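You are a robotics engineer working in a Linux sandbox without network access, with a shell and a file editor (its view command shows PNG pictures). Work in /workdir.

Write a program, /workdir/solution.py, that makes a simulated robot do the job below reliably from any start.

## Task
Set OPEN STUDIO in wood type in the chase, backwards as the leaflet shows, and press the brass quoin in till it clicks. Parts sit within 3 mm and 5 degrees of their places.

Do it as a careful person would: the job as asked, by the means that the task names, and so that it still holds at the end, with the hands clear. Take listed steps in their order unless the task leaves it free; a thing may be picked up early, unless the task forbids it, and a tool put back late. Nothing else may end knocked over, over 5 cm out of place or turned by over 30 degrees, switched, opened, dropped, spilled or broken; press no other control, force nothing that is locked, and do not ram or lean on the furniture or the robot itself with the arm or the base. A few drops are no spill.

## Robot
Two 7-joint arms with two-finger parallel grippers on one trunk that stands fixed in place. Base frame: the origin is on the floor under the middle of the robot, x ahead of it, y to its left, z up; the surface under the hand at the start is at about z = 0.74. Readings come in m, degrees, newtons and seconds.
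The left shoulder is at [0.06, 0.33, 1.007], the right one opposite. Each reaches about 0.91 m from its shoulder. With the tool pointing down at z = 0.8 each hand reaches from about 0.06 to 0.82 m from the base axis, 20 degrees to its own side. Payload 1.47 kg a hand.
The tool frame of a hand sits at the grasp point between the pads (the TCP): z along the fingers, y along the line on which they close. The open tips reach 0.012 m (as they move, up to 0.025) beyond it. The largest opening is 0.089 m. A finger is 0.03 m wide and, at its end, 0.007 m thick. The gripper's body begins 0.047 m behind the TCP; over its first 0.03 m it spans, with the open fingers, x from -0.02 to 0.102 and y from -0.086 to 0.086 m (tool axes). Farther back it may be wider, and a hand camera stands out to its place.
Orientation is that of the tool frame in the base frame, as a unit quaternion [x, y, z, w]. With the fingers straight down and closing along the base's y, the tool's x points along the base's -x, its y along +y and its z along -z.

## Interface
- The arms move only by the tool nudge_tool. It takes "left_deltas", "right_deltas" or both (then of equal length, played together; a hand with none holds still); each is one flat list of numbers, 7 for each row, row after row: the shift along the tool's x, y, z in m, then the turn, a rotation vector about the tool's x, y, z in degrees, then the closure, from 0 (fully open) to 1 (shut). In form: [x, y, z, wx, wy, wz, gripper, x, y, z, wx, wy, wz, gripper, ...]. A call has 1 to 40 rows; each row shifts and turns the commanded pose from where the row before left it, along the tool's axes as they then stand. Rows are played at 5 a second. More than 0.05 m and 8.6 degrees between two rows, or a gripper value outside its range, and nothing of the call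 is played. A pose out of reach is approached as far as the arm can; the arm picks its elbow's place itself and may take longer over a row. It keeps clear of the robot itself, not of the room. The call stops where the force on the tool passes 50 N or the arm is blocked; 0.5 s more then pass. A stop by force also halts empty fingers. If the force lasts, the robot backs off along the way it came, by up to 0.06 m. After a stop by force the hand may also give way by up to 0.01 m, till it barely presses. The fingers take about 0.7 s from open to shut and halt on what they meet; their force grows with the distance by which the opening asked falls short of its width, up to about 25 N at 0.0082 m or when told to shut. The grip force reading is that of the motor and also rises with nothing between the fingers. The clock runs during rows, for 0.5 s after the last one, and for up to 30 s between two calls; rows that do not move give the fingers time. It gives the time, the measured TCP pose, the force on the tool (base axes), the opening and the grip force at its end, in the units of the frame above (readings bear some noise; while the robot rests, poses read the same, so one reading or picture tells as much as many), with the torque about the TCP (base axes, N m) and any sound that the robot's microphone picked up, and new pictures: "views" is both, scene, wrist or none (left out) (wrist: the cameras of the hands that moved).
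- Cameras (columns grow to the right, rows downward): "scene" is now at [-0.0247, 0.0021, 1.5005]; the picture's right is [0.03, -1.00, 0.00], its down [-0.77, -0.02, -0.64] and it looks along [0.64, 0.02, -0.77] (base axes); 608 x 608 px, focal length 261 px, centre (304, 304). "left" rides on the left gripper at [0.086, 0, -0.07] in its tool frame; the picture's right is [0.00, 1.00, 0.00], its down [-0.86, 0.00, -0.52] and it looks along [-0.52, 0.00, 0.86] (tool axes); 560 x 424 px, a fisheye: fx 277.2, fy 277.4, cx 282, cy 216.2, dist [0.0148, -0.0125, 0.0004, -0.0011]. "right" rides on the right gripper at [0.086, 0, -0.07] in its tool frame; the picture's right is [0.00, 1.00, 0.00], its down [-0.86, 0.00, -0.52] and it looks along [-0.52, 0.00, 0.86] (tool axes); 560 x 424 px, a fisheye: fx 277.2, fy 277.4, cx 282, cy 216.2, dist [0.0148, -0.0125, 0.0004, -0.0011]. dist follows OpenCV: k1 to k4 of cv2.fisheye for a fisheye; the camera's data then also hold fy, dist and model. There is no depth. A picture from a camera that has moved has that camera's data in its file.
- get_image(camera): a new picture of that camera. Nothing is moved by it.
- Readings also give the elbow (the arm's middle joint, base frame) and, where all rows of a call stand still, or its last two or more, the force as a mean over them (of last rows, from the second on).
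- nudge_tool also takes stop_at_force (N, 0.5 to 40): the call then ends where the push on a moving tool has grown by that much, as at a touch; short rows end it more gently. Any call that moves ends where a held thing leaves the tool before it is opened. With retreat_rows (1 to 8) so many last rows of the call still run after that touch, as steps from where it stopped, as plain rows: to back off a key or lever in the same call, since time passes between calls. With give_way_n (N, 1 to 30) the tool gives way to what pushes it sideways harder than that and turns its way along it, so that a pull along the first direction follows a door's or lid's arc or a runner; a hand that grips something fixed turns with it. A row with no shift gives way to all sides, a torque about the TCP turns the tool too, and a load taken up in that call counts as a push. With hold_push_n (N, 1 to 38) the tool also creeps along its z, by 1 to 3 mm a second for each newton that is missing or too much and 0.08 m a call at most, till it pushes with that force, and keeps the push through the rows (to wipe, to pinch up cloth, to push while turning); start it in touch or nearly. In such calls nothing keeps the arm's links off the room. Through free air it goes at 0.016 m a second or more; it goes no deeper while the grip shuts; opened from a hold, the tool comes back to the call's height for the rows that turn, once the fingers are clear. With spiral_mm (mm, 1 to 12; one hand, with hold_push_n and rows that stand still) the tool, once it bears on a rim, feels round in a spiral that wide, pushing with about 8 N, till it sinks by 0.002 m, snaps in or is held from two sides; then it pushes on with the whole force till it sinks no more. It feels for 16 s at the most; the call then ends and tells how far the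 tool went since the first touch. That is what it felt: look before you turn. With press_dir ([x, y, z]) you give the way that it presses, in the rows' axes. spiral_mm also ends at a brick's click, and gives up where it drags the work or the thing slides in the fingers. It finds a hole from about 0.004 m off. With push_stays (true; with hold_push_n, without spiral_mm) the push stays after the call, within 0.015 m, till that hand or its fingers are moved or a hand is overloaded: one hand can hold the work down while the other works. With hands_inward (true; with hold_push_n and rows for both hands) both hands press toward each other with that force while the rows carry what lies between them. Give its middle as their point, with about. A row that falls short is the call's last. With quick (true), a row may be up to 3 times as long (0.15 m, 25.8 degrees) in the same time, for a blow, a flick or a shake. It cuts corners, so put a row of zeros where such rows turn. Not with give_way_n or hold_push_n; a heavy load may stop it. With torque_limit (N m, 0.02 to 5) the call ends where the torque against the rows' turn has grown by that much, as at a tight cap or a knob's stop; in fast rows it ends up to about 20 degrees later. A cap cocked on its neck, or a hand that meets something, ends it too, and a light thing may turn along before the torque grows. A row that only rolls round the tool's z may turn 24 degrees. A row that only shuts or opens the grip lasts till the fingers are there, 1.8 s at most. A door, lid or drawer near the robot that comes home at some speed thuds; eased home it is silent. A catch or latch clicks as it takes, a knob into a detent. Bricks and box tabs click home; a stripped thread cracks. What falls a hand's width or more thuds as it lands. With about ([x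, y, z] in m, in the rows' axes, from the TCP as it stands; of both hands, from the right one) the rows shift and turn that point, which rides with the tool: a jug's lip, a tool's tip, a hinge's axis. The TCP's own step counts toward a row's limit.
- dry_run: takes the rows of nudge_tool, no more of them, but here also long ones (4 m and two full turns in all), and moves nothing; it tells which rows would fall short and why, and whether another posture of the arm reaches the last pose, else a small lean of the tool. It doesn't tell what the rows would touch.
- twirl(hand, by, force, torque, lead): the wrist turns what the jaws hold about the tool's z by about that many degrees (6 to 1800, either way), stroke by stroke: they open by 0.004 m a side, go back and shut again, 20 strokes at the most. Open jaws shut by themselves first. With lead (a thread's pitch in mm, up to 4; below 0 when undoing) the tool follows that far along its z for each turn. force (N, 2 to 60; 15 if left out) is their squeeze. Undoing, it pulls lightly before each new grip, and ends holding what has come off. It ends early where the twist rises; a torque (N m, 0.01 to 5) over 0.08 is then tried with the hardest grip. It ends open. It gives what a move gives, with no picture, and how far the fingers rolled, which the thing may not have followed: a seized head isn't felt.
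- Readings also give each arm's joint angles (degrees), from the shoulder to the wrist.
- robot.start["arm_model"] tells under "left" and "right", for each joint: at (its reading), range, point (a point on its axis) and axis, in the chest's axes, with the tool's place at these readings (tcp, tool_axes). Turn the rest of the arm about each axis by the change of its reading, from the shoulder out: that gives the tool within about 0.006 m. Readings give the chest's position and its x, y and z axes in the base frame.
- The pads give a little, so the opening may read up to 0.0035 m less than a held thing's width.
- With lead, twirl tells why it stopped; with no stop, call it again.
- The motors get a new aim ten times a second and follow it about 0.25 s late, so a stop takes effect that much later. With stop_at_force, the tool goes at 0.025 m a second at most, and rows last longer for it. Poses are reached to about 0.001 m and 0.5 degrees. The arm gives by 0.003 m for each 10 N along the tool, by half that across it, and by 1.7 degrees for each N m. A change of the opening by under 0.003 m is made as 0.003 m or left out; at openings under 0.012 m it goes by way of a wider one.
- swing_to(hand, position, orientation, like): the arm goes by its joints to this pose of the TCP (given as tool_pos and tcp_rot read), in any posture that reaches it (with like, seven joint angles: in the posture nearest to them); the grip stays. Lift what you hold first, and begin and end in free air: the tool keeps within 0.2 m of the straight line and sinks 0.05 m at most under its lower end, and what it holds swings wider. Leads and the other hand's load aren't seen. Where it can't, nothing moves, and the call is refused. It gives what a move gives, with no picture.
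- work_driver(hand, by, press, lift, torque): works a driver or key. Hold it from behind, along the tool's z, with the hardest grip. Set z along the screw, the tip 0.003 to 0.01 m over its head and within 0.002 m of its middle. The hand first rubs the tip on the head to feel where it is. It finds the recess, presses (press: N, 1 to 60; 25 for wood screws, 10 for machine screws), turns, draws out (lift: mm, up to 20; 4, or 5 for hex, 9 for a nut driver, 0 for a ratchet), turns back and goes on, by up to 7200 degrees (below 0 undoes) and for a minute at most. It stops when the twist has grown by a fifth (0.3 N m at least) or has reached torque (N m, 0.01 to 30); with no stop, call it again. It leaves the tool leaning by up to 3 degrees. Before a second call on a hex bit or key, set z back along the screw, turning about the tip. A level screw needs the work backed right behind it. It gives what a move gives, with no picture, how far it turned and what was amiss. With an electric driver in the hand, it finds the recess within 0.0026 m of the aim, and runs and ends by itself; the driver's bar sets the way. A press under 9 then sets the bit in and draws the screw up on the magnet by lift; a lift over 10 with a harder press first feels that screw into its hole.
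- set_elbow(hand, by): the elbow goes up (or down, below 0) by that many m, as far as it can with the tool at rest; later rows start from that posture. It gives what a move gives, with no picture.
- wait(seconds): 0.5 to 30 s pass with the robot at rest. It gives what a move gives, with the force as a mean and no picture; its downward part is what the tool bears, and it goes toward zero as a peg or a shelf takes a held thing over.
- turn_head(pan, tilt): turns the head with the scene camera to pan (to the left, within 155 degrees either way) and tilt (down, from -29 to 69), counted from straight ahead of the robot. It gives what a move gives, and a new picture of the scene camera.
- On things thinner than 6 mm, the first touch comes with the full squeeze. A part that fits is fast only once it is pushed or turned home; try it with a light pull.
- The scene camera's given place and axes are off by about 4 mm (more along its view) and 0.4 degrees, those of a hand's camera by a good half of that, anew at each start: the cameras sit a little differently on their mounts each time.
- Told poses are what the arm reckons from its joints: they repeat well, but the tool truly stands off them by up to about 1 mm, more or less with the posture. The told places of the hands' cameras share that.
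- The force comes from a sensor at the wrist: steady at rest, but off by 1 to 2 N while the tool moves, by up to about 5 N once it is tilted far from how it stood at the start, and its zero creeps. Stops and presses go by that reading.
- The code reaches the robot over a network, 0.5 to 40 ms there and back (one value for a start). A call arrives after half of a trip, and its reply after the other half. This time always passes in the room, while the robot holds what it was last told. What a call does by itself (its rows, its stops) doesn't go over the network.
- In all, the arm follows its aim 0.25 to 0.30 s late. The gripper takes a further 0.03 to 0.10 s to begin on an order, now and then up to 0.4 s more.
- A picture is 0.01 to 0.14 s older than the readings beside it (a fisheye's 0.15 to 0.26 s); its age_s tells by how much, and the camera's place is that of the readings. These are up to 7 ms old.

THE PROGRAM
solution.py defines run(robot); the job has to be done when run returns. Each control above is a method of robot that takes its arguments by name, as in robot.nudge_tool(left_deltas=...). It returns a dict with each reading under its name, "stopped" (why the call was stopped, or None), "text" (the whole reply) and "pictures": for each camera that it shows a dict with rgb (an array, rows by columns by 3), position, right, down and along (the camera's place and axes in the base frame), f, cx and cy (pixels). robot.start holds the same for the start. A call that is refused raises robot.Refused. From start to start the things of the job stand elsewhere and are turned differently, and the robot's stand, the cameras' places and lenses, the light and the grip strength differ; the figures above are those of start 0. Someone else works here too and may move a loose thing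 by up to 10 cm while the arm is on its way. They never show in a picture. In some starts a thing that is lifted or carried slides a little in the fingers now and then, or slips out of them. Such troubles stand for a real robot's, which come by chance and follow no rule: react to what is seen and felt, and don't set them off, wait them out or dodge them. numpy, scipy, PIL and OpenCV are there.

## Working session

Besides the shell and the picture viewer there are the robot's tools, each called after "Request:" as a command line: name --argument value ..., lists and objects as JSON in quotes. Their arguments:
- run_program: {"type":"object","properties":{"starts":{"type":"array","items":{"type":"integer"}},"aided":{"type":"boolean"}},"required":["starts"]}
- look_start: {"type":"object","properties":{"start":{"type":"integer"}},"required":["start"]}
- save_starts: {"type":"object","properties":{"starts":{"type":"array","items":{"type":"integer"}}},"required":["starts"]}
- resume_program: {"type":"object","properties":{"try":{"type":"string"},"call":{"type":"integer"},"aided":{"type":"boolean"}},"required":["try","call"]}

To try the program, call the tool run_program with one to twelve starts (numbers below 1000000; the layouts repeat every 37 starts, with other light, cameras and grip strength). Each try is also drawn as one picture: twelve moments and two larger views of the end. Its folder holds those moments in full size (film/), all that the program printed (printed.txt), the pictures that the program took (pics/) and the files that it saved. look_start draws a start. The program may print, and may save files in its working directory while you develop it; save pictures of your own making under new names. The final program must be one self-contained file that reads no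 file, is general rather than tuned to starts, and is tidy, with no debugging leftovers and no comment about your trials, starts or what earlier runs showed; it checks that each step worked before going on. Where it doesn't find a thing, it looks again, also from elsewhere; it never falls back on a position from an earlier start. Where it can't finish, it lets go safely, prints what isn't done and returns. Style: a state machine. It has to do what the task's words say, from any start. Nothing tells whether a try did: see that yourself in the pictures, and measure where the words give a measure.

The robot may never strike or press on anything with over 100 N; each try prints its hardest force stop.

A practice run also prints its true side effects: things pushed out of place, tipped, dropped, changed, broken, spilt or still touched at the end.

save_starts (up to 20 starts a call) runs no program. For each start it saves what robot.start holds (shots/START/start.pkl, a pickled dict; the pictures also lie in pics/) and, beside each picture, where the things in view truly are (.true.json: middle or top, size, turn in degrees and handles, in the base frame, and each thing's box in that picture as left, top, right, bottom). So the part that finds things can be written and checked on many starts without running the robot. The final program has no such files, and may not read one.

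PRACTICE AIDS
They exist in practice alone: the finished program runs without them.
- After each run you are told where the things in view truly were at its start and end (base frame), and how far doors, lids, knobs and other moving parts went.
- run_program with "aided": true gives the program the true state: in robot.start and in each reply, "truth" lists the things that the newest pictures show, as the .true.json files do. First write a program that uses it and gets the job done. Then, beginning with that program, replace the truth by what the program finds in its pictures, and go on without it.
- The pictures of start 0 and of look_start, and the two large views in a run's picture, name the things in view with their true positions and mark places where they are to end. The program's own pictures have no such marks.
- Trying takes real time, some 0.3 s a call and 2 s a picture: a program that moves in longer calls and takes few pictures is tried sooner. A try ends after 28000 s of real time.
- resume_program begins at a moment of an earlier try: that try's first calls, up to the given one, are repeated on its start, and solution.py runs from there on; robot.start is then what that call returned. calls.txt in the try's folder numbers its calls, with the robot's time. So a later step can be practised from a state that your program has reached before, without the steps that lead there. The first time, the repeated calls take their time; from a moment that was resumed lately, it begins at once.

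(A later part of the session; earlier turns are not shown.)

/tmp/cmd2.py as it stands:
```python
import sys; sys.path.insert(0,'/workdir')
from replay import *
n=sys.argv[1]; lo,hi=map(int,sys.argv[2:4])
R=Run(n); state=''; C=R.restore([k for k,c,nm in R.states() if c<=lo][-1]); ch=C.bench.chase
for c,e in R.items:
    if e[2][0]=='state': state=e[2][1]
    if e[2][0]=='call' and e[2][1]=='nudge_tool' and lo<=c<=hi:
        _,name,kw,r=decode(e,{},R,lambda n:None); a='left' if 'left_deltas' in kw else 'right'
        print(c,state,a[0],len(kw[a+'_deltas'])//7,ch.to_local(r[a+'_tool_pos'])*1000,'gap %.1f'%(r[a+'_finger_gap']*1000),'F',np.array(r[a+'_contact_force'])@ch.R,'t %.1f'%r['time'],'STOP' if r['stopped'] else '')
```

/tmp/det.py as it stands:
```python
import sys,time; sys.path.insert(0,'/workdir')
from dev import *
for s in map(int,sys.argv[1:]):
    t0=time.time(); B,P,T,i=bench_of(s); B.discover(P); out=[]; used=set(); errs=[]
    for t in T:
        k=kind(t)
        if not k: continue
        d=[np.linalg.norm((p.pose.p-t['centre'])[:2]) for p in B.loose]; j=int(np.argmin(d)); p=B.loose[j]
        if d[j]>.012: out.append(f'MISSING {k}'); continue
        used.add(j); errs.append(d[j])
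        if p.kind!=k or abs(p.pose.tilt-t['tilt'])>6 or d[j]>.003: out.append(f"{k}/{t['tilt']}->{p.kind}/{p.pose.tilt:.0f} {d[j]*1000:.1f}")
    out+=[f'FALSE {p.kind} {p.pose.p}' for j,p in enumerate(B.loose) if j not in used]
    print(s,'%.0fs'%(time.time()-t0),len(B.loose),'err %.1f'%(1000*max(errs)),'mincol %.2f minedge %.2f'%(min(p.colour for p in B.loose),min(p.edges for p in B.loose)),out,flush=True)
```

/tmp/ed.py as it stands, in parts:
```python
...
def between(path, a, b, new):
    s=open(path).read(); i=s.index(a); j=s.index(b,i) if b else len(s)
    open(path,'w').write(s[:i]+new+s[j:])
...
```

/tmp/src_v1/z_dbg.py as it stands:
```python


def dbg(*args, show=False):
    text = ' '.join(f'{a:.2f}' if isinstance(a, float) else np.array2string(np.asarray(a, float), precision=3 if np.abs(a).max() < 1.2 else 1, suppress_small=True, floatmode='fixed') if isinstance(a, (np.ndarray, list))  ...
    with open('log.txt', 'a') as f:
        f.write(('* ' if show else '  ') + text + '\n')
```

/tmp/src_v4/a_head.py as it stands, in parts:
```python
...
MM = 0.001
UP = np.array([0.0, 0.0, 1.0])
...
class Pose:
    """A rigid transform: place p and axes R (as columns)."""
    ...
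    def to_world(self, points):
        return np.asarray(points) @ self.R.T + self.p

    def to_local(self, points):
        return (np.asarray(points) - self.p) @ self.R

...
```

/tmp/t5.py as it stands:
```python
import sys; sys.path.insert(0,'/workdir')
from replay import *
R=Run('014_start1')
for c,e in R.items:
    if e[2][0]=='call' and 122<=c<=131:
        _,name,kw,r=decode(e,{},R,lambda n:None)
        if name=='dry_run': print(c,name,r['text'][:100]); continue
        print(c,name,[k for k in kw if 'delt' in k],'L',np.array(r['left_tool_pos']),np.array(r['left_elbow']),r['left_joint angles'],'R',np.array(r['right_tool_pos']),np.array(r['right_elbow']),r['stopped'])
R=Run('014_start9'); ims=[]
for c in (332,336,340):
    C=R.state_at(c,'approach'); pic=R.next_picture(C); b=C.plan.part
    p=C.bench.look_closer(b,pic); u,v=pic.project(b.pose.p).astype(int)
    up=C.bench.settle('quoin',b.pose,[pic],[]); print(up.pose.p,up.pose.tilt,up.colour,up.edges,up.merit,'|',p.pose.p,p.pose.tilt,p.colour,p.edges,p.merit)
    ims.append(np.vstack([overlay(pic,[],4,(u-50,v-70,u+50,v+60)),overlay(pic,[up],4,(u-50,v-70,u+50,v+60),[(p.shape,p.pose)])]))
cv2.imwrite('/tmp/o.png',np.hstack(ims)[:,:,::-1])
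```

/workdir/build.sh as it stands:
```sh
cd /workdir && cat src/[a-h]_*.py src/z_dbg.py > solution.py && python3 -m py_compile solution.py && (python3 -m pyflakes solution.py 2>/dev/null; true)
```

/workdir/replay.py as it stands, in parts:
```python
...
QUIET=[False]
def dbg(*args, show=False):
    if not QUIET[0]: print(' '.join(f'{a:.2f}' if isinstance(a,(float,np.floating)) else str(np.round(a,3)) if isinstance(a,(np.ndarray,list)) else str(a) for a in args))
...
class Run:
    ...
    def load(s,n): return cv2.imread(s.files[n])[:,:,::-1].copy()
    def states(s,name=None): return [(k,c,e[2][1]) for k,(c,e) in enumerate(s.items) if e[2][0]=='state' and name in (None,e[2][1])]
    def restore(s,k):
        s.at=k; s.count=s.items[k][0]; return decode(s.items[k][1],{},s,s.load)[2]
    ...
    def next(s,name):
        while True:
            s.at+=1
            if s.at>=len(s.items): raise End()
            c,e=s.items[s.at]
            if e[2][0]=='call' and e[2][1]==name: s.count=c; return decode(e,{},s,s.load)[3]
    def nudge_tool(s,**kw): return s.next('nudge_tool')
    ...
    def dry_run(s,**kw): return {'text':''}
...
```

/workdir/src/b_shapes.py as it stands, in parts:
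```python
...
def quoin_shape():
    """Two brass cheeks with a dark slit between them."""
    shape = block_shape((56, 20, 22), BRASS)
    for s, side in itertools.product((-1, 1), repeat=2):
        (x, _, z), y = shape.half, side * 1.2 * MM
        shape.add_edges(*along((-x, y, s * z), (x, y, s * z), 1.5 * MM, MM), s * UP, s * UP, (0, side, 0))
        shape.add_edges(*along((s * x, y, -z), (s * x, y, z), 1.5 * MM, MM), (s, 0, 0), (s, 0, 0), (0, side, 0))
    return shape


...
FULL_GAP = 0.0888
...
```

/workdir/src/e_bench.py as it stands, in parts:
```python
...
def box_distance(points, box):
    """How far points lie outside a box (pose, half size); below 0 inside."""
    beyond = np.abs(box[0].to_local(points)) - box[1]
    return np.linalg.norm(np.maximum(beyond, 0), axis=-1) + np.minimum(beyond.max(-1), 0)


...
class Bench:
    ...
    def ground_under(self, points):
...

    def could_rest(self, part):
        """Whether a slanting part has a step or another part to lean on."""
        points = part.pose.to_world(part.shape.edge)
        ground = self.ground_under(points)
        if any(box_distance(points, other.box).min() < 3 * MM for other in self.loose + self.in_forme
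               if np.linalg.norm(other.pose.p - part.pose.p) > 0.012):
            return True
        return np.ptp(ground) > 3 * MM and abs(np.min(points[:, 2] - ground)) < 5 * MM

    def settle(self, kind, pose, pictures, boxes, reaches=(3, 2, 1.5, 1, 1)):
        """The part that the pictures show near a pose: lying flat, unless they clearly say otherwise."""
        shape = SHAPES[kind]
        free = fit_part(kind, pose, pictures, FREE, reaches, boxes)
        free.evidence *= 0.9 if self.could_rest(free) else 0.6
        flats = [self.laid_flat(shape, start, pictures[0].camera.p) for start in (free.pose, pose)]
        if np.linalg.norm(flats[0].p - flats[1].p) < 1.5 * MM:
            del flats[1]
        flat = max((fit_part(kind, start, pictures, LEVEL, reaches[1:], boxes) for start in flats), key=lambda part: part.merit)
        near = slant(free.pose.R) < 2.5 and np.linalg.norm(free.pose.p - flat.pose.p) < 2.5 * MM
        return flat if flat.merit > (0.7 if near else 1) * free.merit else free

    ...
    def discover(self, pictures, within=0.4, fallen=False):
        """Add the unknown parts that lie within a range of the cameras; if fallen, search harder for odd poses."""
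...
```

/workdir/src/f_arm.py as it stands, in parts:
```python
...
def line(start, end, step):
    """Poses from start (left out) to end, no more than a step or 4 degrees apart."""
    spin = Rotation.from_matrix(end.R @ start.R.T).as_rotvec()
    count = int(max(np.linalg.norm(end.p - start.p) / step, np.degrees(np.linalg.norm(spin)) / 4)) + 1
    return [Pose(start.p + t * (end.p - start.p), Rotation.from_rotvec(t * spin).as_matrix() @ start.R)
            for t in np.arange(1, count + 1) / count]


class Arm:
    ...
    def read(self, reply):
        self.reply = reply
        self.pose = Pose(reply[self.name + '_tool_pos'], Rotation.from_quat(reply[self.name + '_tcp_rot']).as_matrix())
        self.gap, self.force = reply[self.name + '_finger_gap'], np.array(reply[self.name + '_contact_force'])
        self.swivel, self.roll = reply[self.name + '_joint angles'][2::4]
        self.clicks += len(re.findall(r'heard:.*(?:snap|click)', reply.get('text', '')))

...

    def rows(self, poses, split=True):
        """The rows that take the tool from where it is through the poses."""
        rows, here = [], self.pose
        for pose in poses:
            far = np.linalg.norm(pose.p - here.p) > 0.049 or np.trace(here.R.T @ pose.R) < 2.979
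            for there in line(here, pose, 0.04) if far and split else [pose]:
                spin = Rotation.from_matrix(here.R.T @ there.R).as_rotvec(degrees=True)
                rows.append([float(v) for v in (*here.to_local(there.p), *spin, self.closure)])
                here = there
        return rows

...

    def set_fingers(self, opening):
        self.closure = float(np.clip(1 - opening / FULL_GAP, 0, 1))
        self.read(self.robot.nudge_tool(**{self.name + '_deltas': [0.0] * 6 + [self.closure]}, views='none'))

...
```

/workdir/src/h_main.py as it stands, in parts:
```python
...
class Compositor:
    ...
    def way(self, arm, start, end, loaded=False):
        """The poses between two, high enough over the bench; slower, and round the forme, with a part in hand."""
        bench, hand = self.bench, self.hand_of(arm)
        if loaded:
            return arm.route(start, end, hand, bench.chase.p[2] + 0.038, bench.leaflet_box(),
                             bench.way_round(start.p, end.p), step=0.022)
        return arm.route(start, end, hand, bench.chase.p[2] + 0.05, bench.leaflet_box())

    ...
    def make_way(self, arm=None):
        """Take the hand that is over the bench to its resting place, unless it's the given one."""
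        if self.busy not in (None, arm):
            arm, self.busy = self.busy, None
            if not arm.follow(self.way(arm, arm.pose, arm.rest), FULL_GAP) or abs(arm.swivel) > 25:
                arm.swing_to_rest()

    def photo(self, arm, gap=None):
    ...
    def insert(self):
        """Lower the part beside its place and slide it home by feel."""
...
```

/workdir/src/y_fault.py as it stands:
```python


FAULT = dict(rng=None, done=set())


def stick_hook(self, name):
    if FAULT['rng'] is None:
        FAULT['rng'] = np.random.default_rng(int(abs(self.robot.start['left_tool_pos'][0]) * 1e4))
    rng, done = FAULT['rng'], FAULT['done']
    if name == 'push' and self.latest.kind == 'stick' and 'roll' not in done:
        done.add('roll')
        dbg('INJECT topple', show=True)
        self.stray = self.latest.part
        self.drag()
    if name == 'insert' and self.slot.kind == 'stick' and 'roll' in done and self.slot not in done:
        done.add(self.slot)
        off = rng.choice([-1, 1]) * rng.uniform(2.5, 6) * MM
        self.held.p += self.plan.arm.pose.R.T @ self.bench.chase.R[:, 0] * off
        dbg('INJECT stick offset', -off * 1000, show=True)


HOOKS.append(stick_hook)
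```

```bash
cd /workdir; cat > /tmp/e6.py <<'E'
import sys; sys.path.insert(0,'/tmp'); from ed import *
between(F,'    def rows(self','    def set_fingers','''    def in_steps(self, poses):
        """The poses, with more put in where they lie over a row apart."""
        steps = []
        for here, pose in zip([self.pose] + poses, poses):
            far = np.linalg.norm(pose.p - here.p) > 0.049 or np.trace(here.R.T @ pose.R) < 2.979
            steps += line(here, pose, 0.04) if far else [pose]
        return steps

    def rows(self, poses):
        """The argument that takes the tool from where it is through the poses."""
        rows = []
        for here, there in zip([self.pose] + poses, poses):
            spin = Rotation.from_matrix(here.R.T @ there.R).as_rotvec(degrees=True)
            rows += [float(v) for v in (*here.to_local(there.p), *spin, self.closure)]
        return {self.name + '_deltas': rows}

    def can_follow(self, poses):
        """Whether the robot reckons that the arm can go through the poses."""
        every = -(-len(poses) // 38)
        try:
            return 'fall short' not in self.robot.dry_run(**self.rows(poses[every - 1:-1:every] + poses[-1:]))['text']
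        except self.robot.Refused:
            return True

    def follow(self, poses, opening=None, look=False, **options):
        """Go through the poses, passing over a few that are out of reach. Tells whether the move ran to its end."""
        if opening is not None:
            self.closure = float(np.clip(1 - opening / FULL_GAP, 0, 1))
        if look:
            before = poses[-2] if len(poses) > 1 else self.pose
            poses = poses[:-1] + [Pose(0.25 * before.p + 0.75 * poses[-1].p, poses[-1].R)] + poses[-1:] * 3
        for _ in range(8):
            poses = self.in_steps(poses)
            views = 'wrist' if look and len(poses) <= 40 else 'none'
            self.read(self.robot.nudge_tool(**self.rows(poses[:40]), views=views, **options))
            short = re.search(r'out of reach.*?row (\\d+)', self.reply['text'])
            if short: dbg('SHORT', short[1], len(poses), show=True)
            poses = poses[int(short[1]) if short else 40:]
            if self.reply['stopped'] or not poses:
                break
        return not (self.reply['stopped'] or poses)

''')
sub(F,'''        self.read(self.robot.nudge_tool(**{self.name + '_deltas': [0.0] * 6 + [self.closure]}, views='none'))''',
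'''        self.read(self.robot.nudge_tool(**{self.name + '_deltas': [0.0] * 6 + [self.closure]}, views='none'))''')
sub(H,'''            if not arm.follow(self.way(arm, arm.pose, arm.rest), FULL_GAP) or abs(arm.swivel) > 25:
''','''            arm.follow(self.way(arm, arm.pose, arm.rest), FULL_GAP)
            if np.linalg.norm(arm.pose.p - arm.rest.p) > 0.03 or abs(arm.swivel) > 25:
''')
between(E,'    def could_rest','    def settle','''    def plausibility(self, part):
        """A factor for a slanting pose: the part needs a step or another part to lean on, and can't lie in the ground."""
        points = part.pose.to_world(part.shape.edge)
        ground = self.ground_under(points)
        if np.sort(points[:, 2] - ground)[len(points) // 10] < -7 * MM:
            return 0.2
        leans = any(box_distance(points, other.box).min() < 3 * MM for other in self.loose + self.in_forme
                    if np.linalg.norm(other.pose.p - part.pose.p) > 0.012)
        return 0.9 if leans or np.ptp(ground) > 3 * MM and abs(np.min(points[:, 2] - ground)) < 5 * MM else 0.6

''')
sub(E,"free.evidence *= 0.9 if self.could_rest(free) else 0.6","free.evidence *= self.plausibility(free)")
sub(B,"s * UP, s * UP, (0, side, 0))","s * UP, s * UP)")
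sub(B,"(s, 0, 0), (s, 0, 0), (0, side, 0))","(s, 0, 0), (s, 0, 0))")
E
python3 /tmp/e6.py; sh build.sh; python3 /tmp/t5.py | tail -3; (python3 /tmp/det.py 0 1 2 3 4 5 6 7 8 9 > /tmp/a.txt 2>&1 &  python3 /tmp/det.py 10 11 12 13 14 15 16 17 18 19 > /tmp/b.txt 2>&1; wait); cat /tmp/a.txt /tmp/b.txt
```

```text
[ 0.48 -0.38  0.76] 0.00012701730305017664 0.8486760856565871 0.8723575489733478 775.4773289754391 | [ 0.48 -0.38  0.76] 0.00012701730305017664 0.8486760856565871 0.8723575489733478 775.4773289754391
[ 0.48 -0.38  0.76] 0.0001759788828734086 0.6646289556948438 0.7081073265930248 401.87735532843556 | [ 0.48 -0.38  0.76] 0.0001759788828734086 0.6646289556948438 0.7081073265930248 401.87735532843556
[ 0.48 -0.38  0.76] 0.00015704562257421278 0.8000606035194946 0.8632578696257543 716.8040242884169 | [ 0.48 -0.38  0.76] 0.00015704562257421278 0.8000606035194946 0.8632578696257543 716.8040242884169
Traceback (most recent call last):
  File "/tmp/det.py", line 4, in <module>
    t0=time.time(); B,P,T,i=bench_of(s); B.discover(P); out=[]; used=set(); errs=[]
                            ~~~~~~~~^^^
  File "/workdir/dev.py", line 34, in bench_of
    P,T,M=pictures(s); sc=Picture(vis.load(sorted(glob.glob(f'/workdir/runs/007_start{s}/pics/*_scene.png'))[-1]))
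          ~~~~~~~~^^^
  File "/workdir/dev.py", line 23, in pictures
    D,T=survey(s); M={a:find_mount([(d,t) for c,d,t in D if c==a],NOM) for a in('left','right')}
        ~~~~~~^^^
  File "/workdir/dev.py", line 7, in survey
    d=f'/workdir/runs/{run}_start{s}/'; log=json.load(open(d+'log.json'))[1:]
                                                      ~~~~^^^^^^^^^^^^^^
FileNotFoundError: [Errno 2] No such file or directory: '/workdir/runs/007_start0/log.json'
Traceback (most recent call last):
  File "/tmp/det.py", line 4, in <module>
    t0=time.time(); B,P,T,i=bench_of(s); B.discover(P); out=[]; used=set(); errs=[]
                            ~~~~~~~~^^^
  File "/workdir/dev.py", line 34, in bench_of
    P,T,M=pictures(s); sc=Picture(vis.load(sorted(glob.glob(f'/workdir/runs/007_start{s}/pics/*_scene.png'))[-1]))
          ~~~~~~~~^^^
  File "/workdir/dev.py", line 23, in pictures
    D,T=survey(s); M={a:find_mount([(d,t) for c,d,t in D if c==a],NOM) for a in('left','right')}
        ~~~~~~^^^
  File "/workdir/dev.py", line 7, in survey
    d=f'/workdir/runs/{run}_start{s}/'; log=json.load(open(d+'log.json'))[1:]
                                                      ~~~~^^^^^^^^^^^^^^
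FileNotFoundError: [Errno 2] No such file or directory: '/workdir/runs/007_start10/log.json'
```

```bash
cd /workdir; ls shots | tr '\n' ' '; cat > /tmp/det2.py <<'E'
import sys,time; sys.path.insert(0,'/workdir')
from replay import *
QUIET[0]=True
def kind(t):
    n=t['name']
    return n.split()[1].upper() if n.startswith('letter') else next((k for k in('spacer','stick','quoin') if k in n),None)
for n in sys.argv[1:]:
    R=Run(n); s=int(n.split('start')[1])%37
    T=json.load(open(f'shots/{s}/pics/000_scene.true.json'))['things']
    C=R.restore(R.states('choose')[0][0]); B=C.bench; B.loose=[]
    t0=time.time(); B.discover(B.survey); out=[]; used=set(); errs=[]
    for t in T:
        k=kind(t)
        if not k: continue
        d=[np.linalg.norm((p.pose.p-t['centre'])[:2]) for p in B.loose]; j=int(np.argmin(d)); p=B.loose[j]
        if d[j]>.02: out.append(f'MISSING {k}'); continue
        used.add(j); errs.append(d[j])
        if p.kind!=k or abs(p.pose.tilt-t['tilt'])>6 or d[j]>.003: out.append(f"{k}/{t['tilt']}->{p.kind}/{p.pose.tilt:.0f} {d[j]*1000:.1f}")
    out+=[f'EXTRA {p.kind} {p.pose.p}' for j,p in enumerate(B.loose) if j not in used]
    print(n,'%.0fs'%(time.time()-t0),len(B.loose),'err %.1f'%(1000*max(errs)),'mincol %.2f minedge %.2f'%(min(p.colour for p in B.loose),min(p.edges for p in B.loose)),out,flush=True)
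E
(python3 /tmp/det2.py 010_start{0,5,8,9} 011_start{2,3,4,6} 012_start{1,10} > /tmp/a.txt 2>&1 &  python3 /tmp/det2.py 012_start{11,13} 013_start{7,12,14,15,16,17,18,19} > /tmp/b.txt 2>&1; wait); cat /tmp/a.txt /tmp/b.txt
```

```text
0 1 10 11 12 13 14 15 16 17 18 19 2 3 4 5 6 7 8 9 010_start0 21s 15 err 0.9 mincol 0.43 minedge 0.67 []
010_start5 19s 15 err 0.6 mincol 0.48 minedge 0.71 []
010_start8 22s 15 err 2.1 mincol 0.40 minedge 0.66 []
010_start9 25s 15 err 0.9 mincol 0.38 minedge 0.65 []
011_start2 22s 15 err 1.8 mincol 0.35 minedge 0.53 []
011_start3 23s 15 err 1.4 mincol 0.43 minedge 0.61 []
011_start4 22s 15 err 0.7 mincol 0.53 minedge 0.64 []
011_start6 22s 15 err 1.5 mincol 0.35 minedge 0.52 ['T/0->P/22 1.5']
012_start1 25s 15 err 1.2 mincol 0.42 minedge 0.66 []
012_start10 25s 15 err 1.4 mincol 0.52 minedge 0.65 []
012_start11 21s 15 err 1.4 mincol 0.53 minedge 0.65 []
012_start13 21s 15 err 2.0 mincol 0.47 minedge 0.67 []
013_start7 22s 15 err 1.2 mincol 0.49 minedge 0.70 []
013_start12 21s 15 err 1.0 mincol 0.46 minedge 0.67 []
013_start14 24s 15 err 3.3 mincol 0.50 minedge 0.64 ['S/90->S/90 3.3']
013_start15 21s 15 err 1.1 mincol 0.50 minedge 0.68 []
013_start16 20s 15 err 1.3 mincol 0.46 minedge 0.72 []
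013_start17 22s 15 err 1.4 mincol 0.45 minedge 0.64 []
013_start18 26s 15 err 1.4 mincol 0.55 minedge 0.66 []
013_start19 29s 15 err 2.2 mincol 0.30 minedge 0.60 []
```

```bash
cd /workdir; grep -n "^  insert\|plan stick" runs/014_start10/log.txt | sed -n 7,10p; sed -n 1,3p runs/014_start10/calls.txt | cut -c1-200; wc -l runs/014_start10/calls.txt; grep -c dry_run runs/014_start10/calls.txt;  sed -n 148,156p runs/014_start10/calls.txt | cut -c1-150; python3 /tmp/cmd2.py 014_start10 148 156
```

```text
181:* plan stick right 2.17 [ 0.552 -0.376  0.760] tool [163.1  -0.0   0.0] tip [0.0 0.0 3.5] 
190:  insert 143 58s
222:* plan stick right 2.17 [ 0.531 -0.020  0.764] tool [-89.4   0.0  -0.0] tip [0.0 0.0 3.5] 
231:  insert 169 74s
1 1.9 s swing_to
2 4.6 s swing_to
3 5.7 s turn_head
351 runs/014_start10/calls.txt
17
148 388.5 s nudge_tool
149 390.0 s nudge_tool
150 391.6 s nudge_tool
151 392.3 s nudge_tool
152 394.2 s nudge_tool
153 398.5 s nudge_tool
154 402.7 s nudge_tool
155 404.2 s nudge_tool
156 406.2 s nudge_tool
148 insert r 1 [ 1.   16.98 50.18] gap 18.8 F [-0.2 -0.3  0.1] t 388.5 
149 insert r 5 [  0.8   16.97 107.88] gap 18.8 F [-0.1 -0.2 -0.2] t 390.0 
150 push r 1 [-0.1  13.98 82.58] gap 0.0 F [-0.1 -0.1 -0.2] t 391.6 
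151 push r 1 [ 0.   14.08 82.58] gap 0.0 F [-0.2 -0.2 -0. ] t 392.3 
152 push r 6 [ 0.4  13.68 54.48] gap 0.0 F [-0.2 -0.1 -0. ] t 394.2 
153 push r 21 [ 0.5  13.78 42.28] gap 0.0 F [-0.1 -0.3  0.6] t 398.5 STOP
154 push r 18 [  0.43 -10.52  42.08] gap 0.0 F [-0.   0.9  2.7] t 402.7 
155 push r 5 [  0.64 -12.43  98.18] gap 0.0 F [ 0.  -0.3 -0.1] t 404.2 
156 push r 3 [ 1.03 -6.22 64.58] gap 0.0 F [-0.1 -0.5  0.1] t 406.2 
```

```bash
cd /workdir && ls && wc -l src/*.py solution.py && cat build.sh && cat build_fault.sh && ls tries 2>/dev/null | tail -20
```

```text
__pycache__
build.sh
build_fault.sh
dev.py
lib0.py
pics
replay.py
runs
shots
show_truth.py
solution.py
src
start0
vis.py
    73 src/a_head.py
   173 src/b_shapes.py
   133 src/c_picture.py
    84 src/d_fit.py
   611 src/e_bench.py
   204 src/f_arm.py
   261 src/g_plan.py
   589 src/h_main.py
    53 src/survey_dev.py
    22 src/y_fault.py
   116 src/z_dbg.py
  2244 solution.py
  4563 total
cd /workdir && cat src/[a-h]_*.py src/z_dbg.py > solution.py && python3 -m py_compile solution.py && (python3 -m pyflakes solution.py 2>/dev/null; true)
cd /workdir && cat src/[a-h]_*.py src/z_dbg.py src/y_fault.py > solution.py && python3 -m py_compile solution.py && (python3 -m pyflakes solution.py 2>/dev/null; true)
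```

```bash
cd /workdir && cat src/a_head.py src/b_shapes.py src/c_picture.py src/d_fit.py
```

```text
"""Set OPEN STUDIO in wood type in the chase and lock it with the quoin.

Lengths are in metres and angles in degrees unless a name says otherwise.
The chase's frame has x to the right as the compositor sees it, y toward the
head of the forme and z up; a part that is set has the same axes.
"""
import collections
import functools
import itertools
import re

import cv2
import numpy as np
from scipy.spatial.transform import Rotation

MM = 0.001
UP = np.array([0.0, 0.0, 1.0])


def unit(v):
    return v / (np.linalg.norm(v, axis=-1, keepdims=True) + 1e-12)


def turn(axis, degrees):
    """Rotation matrix (or a stack of them) about one axis."""
    vectors = np.multiply.outer(np.radians(degrees), unit(np.asarray(axis, float)))
    return Rotation.from_rotvec(vectors).as_matrix()


def angle_between(a, b):
    return np.degrees(np.arccos(np.clip(np.sum(unit(a) * unit(b), axis=-1), -1, 1)))


def sample(image, uv):
    """Bilinear values of an image at pixel places of any shape (..., 2)."""
    flat = uv.reshape(-1, 2).astype(np.float32)
    count = len(flat)
    flat = np.vstack([flat, np.zeros((-count % 256 or 256, 2), np.float32)]).reshape(-1, 256, 2)
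    values = cv2.remap(image, flat, None, cv2.INTER_LINEAR, borderMode=cv2.BORDER_REPLICATE)
    return values.reshape(-1, *image.shape[2:])[:count].reshape(*uv.shape[:-1], *image.shape[2:])


class Pose:
    """A rigid transform: place p and axes R (as columns)."""

    def __init__(self, p, R=None):
        self.p = np.array(p, float)
        self.R = np.eye(3) if R is None else np.array(R, float)

    def __matmul__(self, other):
        return Pose(self.p + self.R @ other.p, self.R @ other.R)

    def inverse(self):
        return Pose(-self.R.T @ self.p, self.R.T)

    def to_world(self, points):
        return np.asarray(points) @ self.R.T + self.p

    def to_local(self, points):
        return (np.asarray(points) - self.p) @ self.R

    def shifted(self, by):
        return Pose(self.p + by, self.R)

    @property
    def yaw(self):
        return np.degrees(np.arctan2(self.R[1, 0], self.R[0, 0]))

    @property
    def tilt(self):
        return angle_between(self.R[:, 2], UP)


# ------------------------------------------------------------------ shapes

DARK, PALE, RED, BRASS, GROUND = range(5)
CORNERS = np.array(list(itertools.product((-1, 1), repeat=3)), float)


def along(a, b, spacing, inset=0.0):
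    """Evenly spread points between a and b, and their direction."""
    a, b = np.array(a, float), np.array(b, float)
    way = unit(b - a)
    a, b = a + inset * way, b - inset * way
    n = max(2, int(round(np.linalg.norm(b - a) / spacing)))
    return a + np.outer((np.arange(n) + 0.5) / n, b - a), way


class Shape:
    """Edge points to fit to pictures, and face points of known colour."""

    def __init__(self, size):
        self.half = np.array(size, float) / 2
        self.edge = np.zeros((0, 3))
        self.tangent = np.zeros((0, 3))
        self.beside = np.zeros((0, 2, 3))      # normals of the two faces at an edge
        self.to_light = np.zeros((0, 3))       # at the rim of a dark mark: the way out of it
        self.relief = 0.0
        self.spot = np.zeros((0, 3))
        self.normal = np.zeros((0, 3))
        self.area = np.zeros(0)
        self.material = np.zeros(0, int)

    def add_edges(self, points, tangent, normal_a, normal_b, to_light=(0, 0, 0)):
        def each(v):
            return np.broadcast_to(np.array(v, float), points.shape)
        self.edge = np.vstack([self.edge, points])
        self.tangent = np.vstack([self.tangent, each(tangent)])
        self.beside = np.vstack([self.beside, np.stack([each(normal_a), each(normal_b)], 1)])
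        self.to_light = np.vstack([self.to_light, each(to_light)])

    def add_box(self, low, high, spacing):
        middle, half = (np.array(low) + high) / 2, (np.array(high) - low) / 2
        axes = np.eye(3)
        for k, sa, sb in itertools.product(range(3), (-1, 1), (-1, 1)):
            a, b = sa * axes[(k + 1) % 3], sb * axes[(k + 2) % 3]
            ends = [middle + half * (a + b + s * axes[k]) for s in (-1, 1)]
            self.add_edges(*along(*ends, spacing, inset=1 * MM), a, b)

    def add_faces(self, low, high, material, spacing):
        """Spots on a box's faces; spacing is that on its top and that on the others."""
        middle, half = (np.array(low) + high) / 2, (np.array(high) - low) / 2
        for normal in np.vstack([np.eye(3), -np.eye(3)]):
            counts = np.where(normal, 1, np.clip(np.round(2 * half / spacing[int(normal[2] < 1)]), 1, 24))
            grid = np.array(list(itertools.product(*[(2 * np.arange(n) + 1) / n - 1 for n in counts])))
            self.spot = np.vstack([self.spot, middle + half * (grid + normal)])
            self.normal = np.vstack([self.normal, np.tile(normal, (len(grid), 1))])
            self.area = np.append(self.area, np.full(len(grid), np.prod(2 * half[normal == 0] / MM) / len(grid)))
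            self.material = np.append(self.material, np.full(len(grid), material))

    def edges_from(self, eye):
        """Indices and places of the edge points that face an eye (own frame)."""
        sight = unit(eye - self.edge)
        facing = np.einsum('nkj,nj->nk', self.beside, sight).max(1) > 0.12
        points = self.edge.copy()
        # A raised glyph has dark walls: where they face the eye, it ends at their foot.
        points[np.sum(self.to_light * sight, 1) > 0, 2] -= self.relief
        return np.flatnonzero(facing), points[facing]


def arc(x, y, radius, first, last):
    angles = np.radians(np.linspace(first, last, 16))
    return [(x + radius * np.cos(a), y + radius * np.sin(a)) for a in angles]


def glyph_strokes(letter):
    """Centre lines (mm) of a letter's strokes, mirrored as on the type's face."""
    hook = arc(0, 8.6, 7.6, 160, -55)
    return {
        'O': [arc(0, 6, 10.2, 0, 180) + arc(0, -6, 10.2, 180, 360) + arc(0, 6, 10.2, 0, 10)],
        'P': [[(8.7, -19), (8.7, 19)], [(11.5, 16.2)] + arc(0.3, 7.2, 9, 90, 270) + [(8.7, -1.8)]],
        'E': [[(7.2, -19), (7.2, 19)], [(-10, 16.2), (10, 16.2)], [(-6.8, 0), (10, 0)], [(-10, -16.2), (10, -16.2)]],
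        'N': [[(-10.7, -19), (-10.7, 19)], [(10.7, -19), (10.7, 19)], [(-10.5, -17.3), (10.5, 17.3)]],
        'S': [hook + [(-x, -y) for x, y in hook[::-1]]],
        'T': [[(-11, 16.2), (11, 16.2)], [(0, -19), (0, 19)]],
        'U': [[(-9.2, 19)] + arc(0, -7, 9.2, 180, 360) + [(9.2, 19)]],
        'D': [[(9.7, -19), (9.7, 19)],
              [(12.5, 16.2)] + arc(0.8, 5.7, 10.5, 90, 180) + arc(0.8, -5.7, 10.5, 180, 270) + [(12.5, -16.2)]],
        'I': [[(0, -19), (0, 19)]]}[letter]


def glyph_mask(letter):
    """The ink of a letter, drawn at 10 px a millimetre about the middle of 500 px."""
    mask = np.zeros((500, 500), np.uint8)
    for stroke in glyph_strokes(letter):
        line = np.array(stroke, float)
        aside = unit(np.gradient(line, axis=0))[:, ::-1] * (-2.8, 2.8)
        for k in range(len(line) - 1):
            quad = np.vstack([(line + aside)[k:k + 2], (line - aside)[k:k + 2][::-1]])
            cv2.fillConvexPoly(mask, np.round(quad * 10 + 250).astype(np.int32), 1)
    return mask


def letter_shape(letter, width):
    shape = Shape((width, 42 * MM, 23 * MM))
    shape.relief = 3 * MM
    shape.add_box(-shape.half, shape.half - (0, 0, shape.relief), 1.5 * MM)
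    shape.add_faces(-shape.half, shape.half - (0, 0, shape.relief), PALE, (2.8 * MM, 5 * MM))
    ink = glyph_mask(letter)
    inked = (shape.normal[:, 2] > 0) & (sample(ink, shape.spot[:, :2] / MM * 10 + 250) > 0)
    shape.material[inked] = DARK
    shape.spot[inked, 2] += 0.8 * shape.relief
    for outline in cv2.findContours(ink, cv2.RETR_LIST, cv2.CHAIN_APPROX_NONE)[0]:
        rim = np.column_stack([(outline[:, 0] - 250) * 0.1 * MM, np.full(len(outline), shape.half[2])])
        ahead, behind = unit(np.roll(rim, -10, 0) - rim), unit(rim - np.roll(rim, 10, 0))
        keep = (angle_between(ahead, behind) < 25) & (np.arange(len(rim)) % 14 == 0)
        way = unit(ahead + behind)[keep]
        shape.add_edges(rim[keep], way, UP, UP, np.cross(UP, way))
    return shape


def block_shape(size, material):
    shape = Shape(np.array(size) * MM)
    shape.add_box(-shape.half, shape.half, 1.5 * MM)
    shape.add_faces(-shape.half, shape.half, material, (5 * MM, 5 * MM))
    return shape


def quoin_shape():
    """Two brass cheeks with a dark slit between them."""
    shape = block_shape((56, 20, 22), BRASS)
    for s, side in itertools.product((-1, 1), repeat=2):
        (x, _, z), y = shape.half, side * 1.2 * MM
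        shape.add_edges(*along((-x, y, s * z), (x, y, s * z), 1.5 * MM, MM), s * UP, s * UP)
        shape.add_edges(*along((s * x, y, -z), (s * x, y, z), 1.5 * MM, MM), (s, 0, 0), (s, 0, 0))
    return shape


def ends_shape(block, shift):
    """The last 20 mm at both ends of a long block, finely spotted and shifted outward."""
    shape, half = Shape(2 * block.half), np.array([10 * MM, *block.half[1:]])
    for s in (-1, 1):
        middle = s * (block.half - half + (shift, 0, 0))
        shape.add_faces(middle - half, middle + half, block.material[0], (1 * MM, 2 * MM))
    return shape


LETTER_WIDTHS = dict(O=31, P=28, E=25, N=32, S=26, T=27, U=29, D=30, I=14)
SHAPES = {letter: letter_shape(letter, width * MM) for letter, width in LETTER_WIDTHS.items()}
SHAPES.update(spacer=block_shape((20, 42, 18), RED), stick=block_shape((157, 14, 18), RED), quoin=quoin_shape())
STICK_ENDS, BEYOND_STICK = ends_shape(SHAPES['stick'], 0), ends_shape(SHAPES['stick'], 20 * MM)

FINGER_WIDTH, FINGER_TIP, FINGER_BACK, PAD_LENGTH = 30 * MM, 6.5 * MM, 14.5 * MM, 38 * MM
FULL_GAP = 0.0888


def tip_reach(gap):
    """How far the fingertips stand beyond the TCP; the fingers swing on links."""
    side = 0.03547 - (FULL_GAP - gap) / 2
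    return np.sqrt(0.055 ** 2 - side ** 2) - 0.0297


def open_fingers_shape():
    """The outline of the open fingers as the hand's camera sees it (tool frame)."""
    shape = Shape((0.03, 0.1, 0.04))
    near, tip = (1, 0, 0), (0, 0, 1)
    for s in (-1, 1):
        for a, b, out in (((11, 44.4, 10.5), (-12, 44.4, 10.5), tip),
                          ((-13.7, 44.4, 8), (-13.7, 44.4, -19), (-1, 0, 0)),
                          ((15, 47, 10.5), (15, 50.5, 10.5), tip),
                          ((15, 51.6, 9), (15, 51.6, -4), (0, s, 0))):
            ends = np.array([a, b]) * (1, s, 1) * MM
            shape.add_edges(*along(*ends, 0.8 * MM), near, near, out)
    return shape


# ---------------------------------------------------------------- pictures

# A colour is (lightness, red over green, green over blue) in logarithms, taken against the board's.
# Each material: its range of lightness; mean, slope with lightness and spread of either hue; its weight.
COLOURS = ((DARK, (-2.4, -0.6), (-0.05, 0.00, 0.060), (-0.14, 0.00, 0.130), 1.0),
           (DARK, (-0.6, -0.1), (-0.11, 0.00, 0.045), (-0.22, 0.00, 0.080), 0.3),
           (PALE, (-1.0, 0.55), (0.020, -0.17, 0.030), (0.155, -0.17, 0.055), 0.5),
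           (PALE, (-1.6, -0.7), (0.120, -0.16, 0.055), (0.270, -0.10, 0.060), 0.3),
           (RED, (-1.8, 0.15), (0.240, -0.14, 0.060), (0.230, -0.08, 0.090), 0.5),
           (BRASS, (-1.7, 0.20), (0.040, -0.22, 0.070), (0.500, -0.15, 0.160), 0.7),
           (GROUND, (-0.6, 0.80), (-0.01, -0.15, 0.024), (-0.005, -0.10, 0.036), 1.0))
TABLE_COLOUR = np.array([0.44, -0.10, -0.055])


def colour_of(rgb):
    red, green, blue = np.moveaxis(np.log(rgb + 8.0), -1, 0)
    return np.stack([(red + green + blue) / 3, red - green, green - blue], -1)


def material_shares(colour):
    """For each material, how likely each pixel is to show it."""
    light = colour[..., 0]
    shares = np.zeros((5, *light.shape), np.float32)
    for material, (low, high), *hues, weight in COLOURS:
        a, b = ((colour[..., k + 1] - mean - slope * light) / spread for k, (mean, slope, spread) in enumerate(hues))
        misfit = (a * a + b * b - 1.2 * a * b) / 0.64 + ((light - np.clip(light, low, high)) / 0.12) ** 2
        shares[material] += weight / (hues[0][2] * hues[1][2]) * (1 + misfit / 8) ** -5
    return shares / (shares.sum(0) + 0.15)


class Picture:
    """A picture with its camera's geometry."""

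    def __init__(self, data):
        self.rgb = np.asarray(data['rgb'])
        axes = np.column_stack([data['right'], data['down'], data['along']])
        self.camera = Pose(data['position'], Rotation.from_matrix(axes).as_matrix())
        self.focal = np.array([data['f'], data.get('fy', data['f'])], float)
        self.centre = np.array([data['cx'], data['cy']], float)
        self.dist = data.get('dist')
        self.clear = np.ones(self.rgb.shape[:2], np.float32)

    def shows(self, uv):
        return sample(self.clear, uv) > 0.99

    def bend(self, angle):
        k, a2 = self.dist, angle * angle
        return angle * (1 + a2 * (k[0] + a2 * (k[1] + a2 * (k[2] + a2 * k[3]))))

    def project(self, points):
        local = self.camera.to_local(points)
        across, depth = local[..., :2], local[..., 2:]
        if self.dist is None:
            return self.centre + self.focal * across / np.maximum(depth, 1e-3)
        radius = np.sqrt(across[..., :1] ** 2 + across[..., 1:] ** 2) + 1e-9
        angle = np.minimum(np.arctan2(radius, depth), 1.6)
        return self.centre + self.focal * across * (self.bend(angle) / radius)

    def rays(self, uv):
        across = (np.asarray(uv, float) - self.centre) / self.focal
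        radius = np.linalg.norm(across, axis=-1, keepdims=True) + 1e-9
        angle = radius.copy()
        for _ in range(3):
            angle *= radius / self.bend(angle)
        return np.concatenate([across / radius * np.sin(angle), np.cos(angle)], -1) @ self.camera.R.T

    def on_level(self, uv, z):
        rays = self.rays(uv)
        return self.camera.p + rays * (z - self.camera.p[2]) / np.minimum(rays[..., 2:], -0.05)


class HandPicture(Picture):
    """A picture of a hand's camera, whose pose in the tool's frame is mount."""

    def __init__(self, data, tool, gap, mount):
        super().__init__(data)
        self.tool, self.mount = tool, mount
        self.camera = tool @ mount
        self.smooth = cv2.GaussianBlur(self.rgb.astype(np.float32), (0, 0), 0.7)
        self.clear = self.clear_of_hand(gap)
        light = self.smooth.mean(2)
        grain = np.abs(light[:, 2:] - light[:, :-2]) / (light[:, 1:-1] + 25)
        self.grain = max(float(np.median(grain[self.clear[:, 1:-1] > 0])), 0.003)
        self.warmth = self.shares = self.bare = self.votes = None

    def take_standard(self, board_colour):
        """Sort the pixels into materials, given the colour that the board has in this picture."""
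        colour = (colour_of(self.smooth) - board_colour).astype(np.float32)
        self.warmth = colour[..., 1] + colour[..., 2]
        self.shares = material_shares(colour)
        self.bare = (self.shares[DARK] < 0.5) * (self.warmth > -0.38).astype(np.float32)
        self.votes = 2 * self.shares[:GROUND] - 1
        self.votes[PALE] += 0.5 * self.shares[GROUND]

    def clear_of_hand(self, gap):
        """Mask of the pixels that neither the hand nor the lens's rim covers."""
        clear = np.zeros(self.rgb.shape[:2], np.uint8)
        cv2.circle(clear, tuple(int(v) for v in self.centre), int(1.04 * self.focal[0]), 1, -1)
        clear[:2] = clear[365:] = clear[:, :2] = clear[:, -2:] = 0
        y, z = gap / 2, tip_reach(gap) - 1 * MM
        for s in (-1, 1):
            for width, outline in (
                    (0.0155, [(y, z), (y + FINGER_TIP, z), (y + FINGER_TIP, z - 0.04), (y, z - 0.04)]),
                    (0.010, [(y, z - 0.005), (y + 0.013, z - 0.005), (y + 0.013, z - 0.04), (y, z - 0.04)]),
                    (0.015, [(y + 0.001, z - 0.037), (y + 0.016, z - 0.037), (y + 0.04, z - 0.05),
                             (y + 0.04, z - 0.07), (0.015, -0.06)])):
                corners = [(x * width, s * a, b) for x in (-1, 1) for a, b in outline]
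                points = np.vstack([np.linspace(a, b, 5) for a, b in itertools.combinations(corners, 2)])
                hull = cv2.convexHull(np.round(self.project(self.tool.to_world(points))).astype(np.int32))
                cv2.fillConvexPoly(clear, hull, 0)
        return cv2.erode(clear, np.ones((5, 5), np.uint8)).astype(np.float32)

    def nearest_edges(self, uv, normal, polarity, reach):
        """Offsets (px) to the likeliest edge along each normal, and how distinct that is (0 to 1)."""
        steps = np.arange(-int(2 * reach) - 3, int(2 * reach) + 4) * 0.5
        line = uv[:, None] + steps[:, None] * normal[:, None]
        aside = normal[:, None, ::-1] * (-1, 1)
        profile = sample(self.smooth, np.stack([line - aside, line, line + aside])).mean(0)
        change = profile[:, 4:] - profile[:, :-4]
        size = np.where(polarity[:, None] != 0, np.maximum(polarity[:, None] * change.mean(2), 0),
                        np.sqrt(np.mean(change ** 2 + 3 * (change - change.mean(2, keepdims=True)) ** 2, 2)))
        contrast = size / (profile[:, 2:-2].mean(2) + 25)
        floor = np.where(polarity != 0, 0.2, 0.03 + 3 * self.grain)[:, None]
        distinct = contrast ** 2 / (contrast ** 2 + floor ** 2)
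        before, here, after = size[:, :-2], size[:, 1:-1], size[:, 2:]
        offsets = steps[3:-3]
        merit = (here >= before) * (here > after) * distinct[:, 1:-1] * np.exp(-(offsets / reach) ** 2)
        rows, best = np.arange(len(uv)), merit.argmax(1)
        before, here, after = before[rows, best], here[rows, best], after[rows, best]
        fine = 0.25 * (after - before) / np.maximum(2 * here - before - after, 1e-6)
        return offsets[best] + np.clip(fine, -0.25, 0.25), (merit[rows, best] > 0) * distinct[rows, best + 1]


# ------------------------------------------------------ fitting to pictures

def hidden(points, eye, boxes):
    """Which points lie behind one of the boxes (pose, half size), seen from the eye."""
    covered = np.zeros(len(points), bool)
    for pose, half in boxes:
        start = pose.to_local(eye)
        way = pose.to_local(points) - start + 1e-12
        a, b = (-half - start) / way, (half - start) / way
        enter, leave = np.minimum(a, b).max(1), np.maximum(a, b).min(1)
        covered |= (enter < leave) & (enter < 0.985) & (leave > 0)
    return covered


def measure_edges(shape, pose, picture, reach, boxes=(), masked=True):
    """For the shape's visible edge points: index, offset (px), distinctness and Jacobian."""
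    eye = picture.camera.p
    index, local = shape.edges_from(pose.to_local(eye))
    points = pose.to_world(local)
    uv = picture.project(points)
    if masked:
        keep = picture.shows(uv) & ~hidden(points, eye, boxes)
        index, points, uv = index[keep], points[keep], uv[keep]
    if len(index) < 6:
        return None
    slope = (picture.project(points[:, None] + 1e-4 * np.eye(3)) - uv[:, None]) / 1e-4
    tangent = np.einsum('nk,nkj->nj', shape.tangent[index] @ pose.R.T, slope)
    normal = unit(tangent[:, ::-1] * (-1, 1))
    gain = np.einsum('nkj,nj->nk', slope, normal)
    polarity = np.sign(np.sum(gain * (shape.to_light[index] @ pose.R.T), 1))
    scale = picture.focal[0] / np.linalg.norm(pose.p - eye)
    offset, distinct = picture.nearest_edges(uv, normal, polarity, np.clip(reach * scale, 1.5, 14))
    return index, offset, distinct, np.hstack([gain, np.cross(points - pose.p, gain)])


FREE = (0.02, 0.02, 0.02, 25, 25, 25)
LEVEL = (0.02, 0.02, 1e-5, 0.01, 0.01, 25)


def fit(shape, pose, pictures, freedom=FREE, reaches=(4, 3, 2, 1.5, 1, 1), boxes=(), axes=np.eye(3), masked=True):
    """Pull a pose onto the pictures' edges.

    freedom tells how far it may go along and about the given axes; reaches are
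    the search widths of the rounds in mm.
    """
    basis = np.kron(np.eye(2), axes) * np.concatenate([freedom[:3], np.radians(freedom[3:])])
    gone = np.zeros(6)
    for reach in reaches:
        found = [measure_edges(shape, pose, picture, reach * MM, boxes, masked) for picture in pictures]
        found = [m for m in found if m is not None]
        if not found:
            break
        _, offset, distinct, jacobian = (np.concatenate(column) for column in zip(*found))
        jacobian = jacobian @ basis
        step = np.zeros(6)
        for spread in (2 * reach, reach, max(0.6 * reach, 0.7)):
            weight = distinct ** 2 / (1 + ((offset - jacobian @ step) / spread) ** 2) ** 2
            weighted = jacobian.T * weight
            step = np.linalg.solve(weighted @ jacobian + np.eye(6), weighted @ offset - gone)
        gone += step
        move = basis @ step
        pose = Pose(pose.p + move[:3], Rotation.from_rotvec(move[3:]).as_matrix() @ pose.R)
    return pose


def edge_support(shape, pose, pictures, boxes=(), masked=True):
    """The share of the shape's visible edges that the pictures show, and how many points tell it."""
    found = [measure_edges(shape, pose, picture, 1.2 * MM, boxes, masked) for picture in pictures]
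    values = [m[2] * np.exp(-(m[1] / 1.3) ** 2) for m in found if m is not None]
    if not values:
        return 0.0, 0
    values = np.concatenate(values)
    return float(values.mean()), len(values)


def find_mount(shots, mount):
    """The camera's true pose on the hand, from the open fingers in pictures (data, tool pose)."""
    fingers = open_fingers_shape()
    pictures = [HandPicture(data, Pose((0, 0, 0)), FULL_GAP, mount) for data, _ in shots]
    seen = fit(fingers, Pose((0, 0, 0)), pictures, (0.003, 0.003, 0.003, 0.03, 0.03, 0.03),
               (6, 5, 3, 2, 1, 1), masked=False)
    return seen.inverse() @ mount, edge_support(fingers, seen, pictures, masked=False)[0]
```

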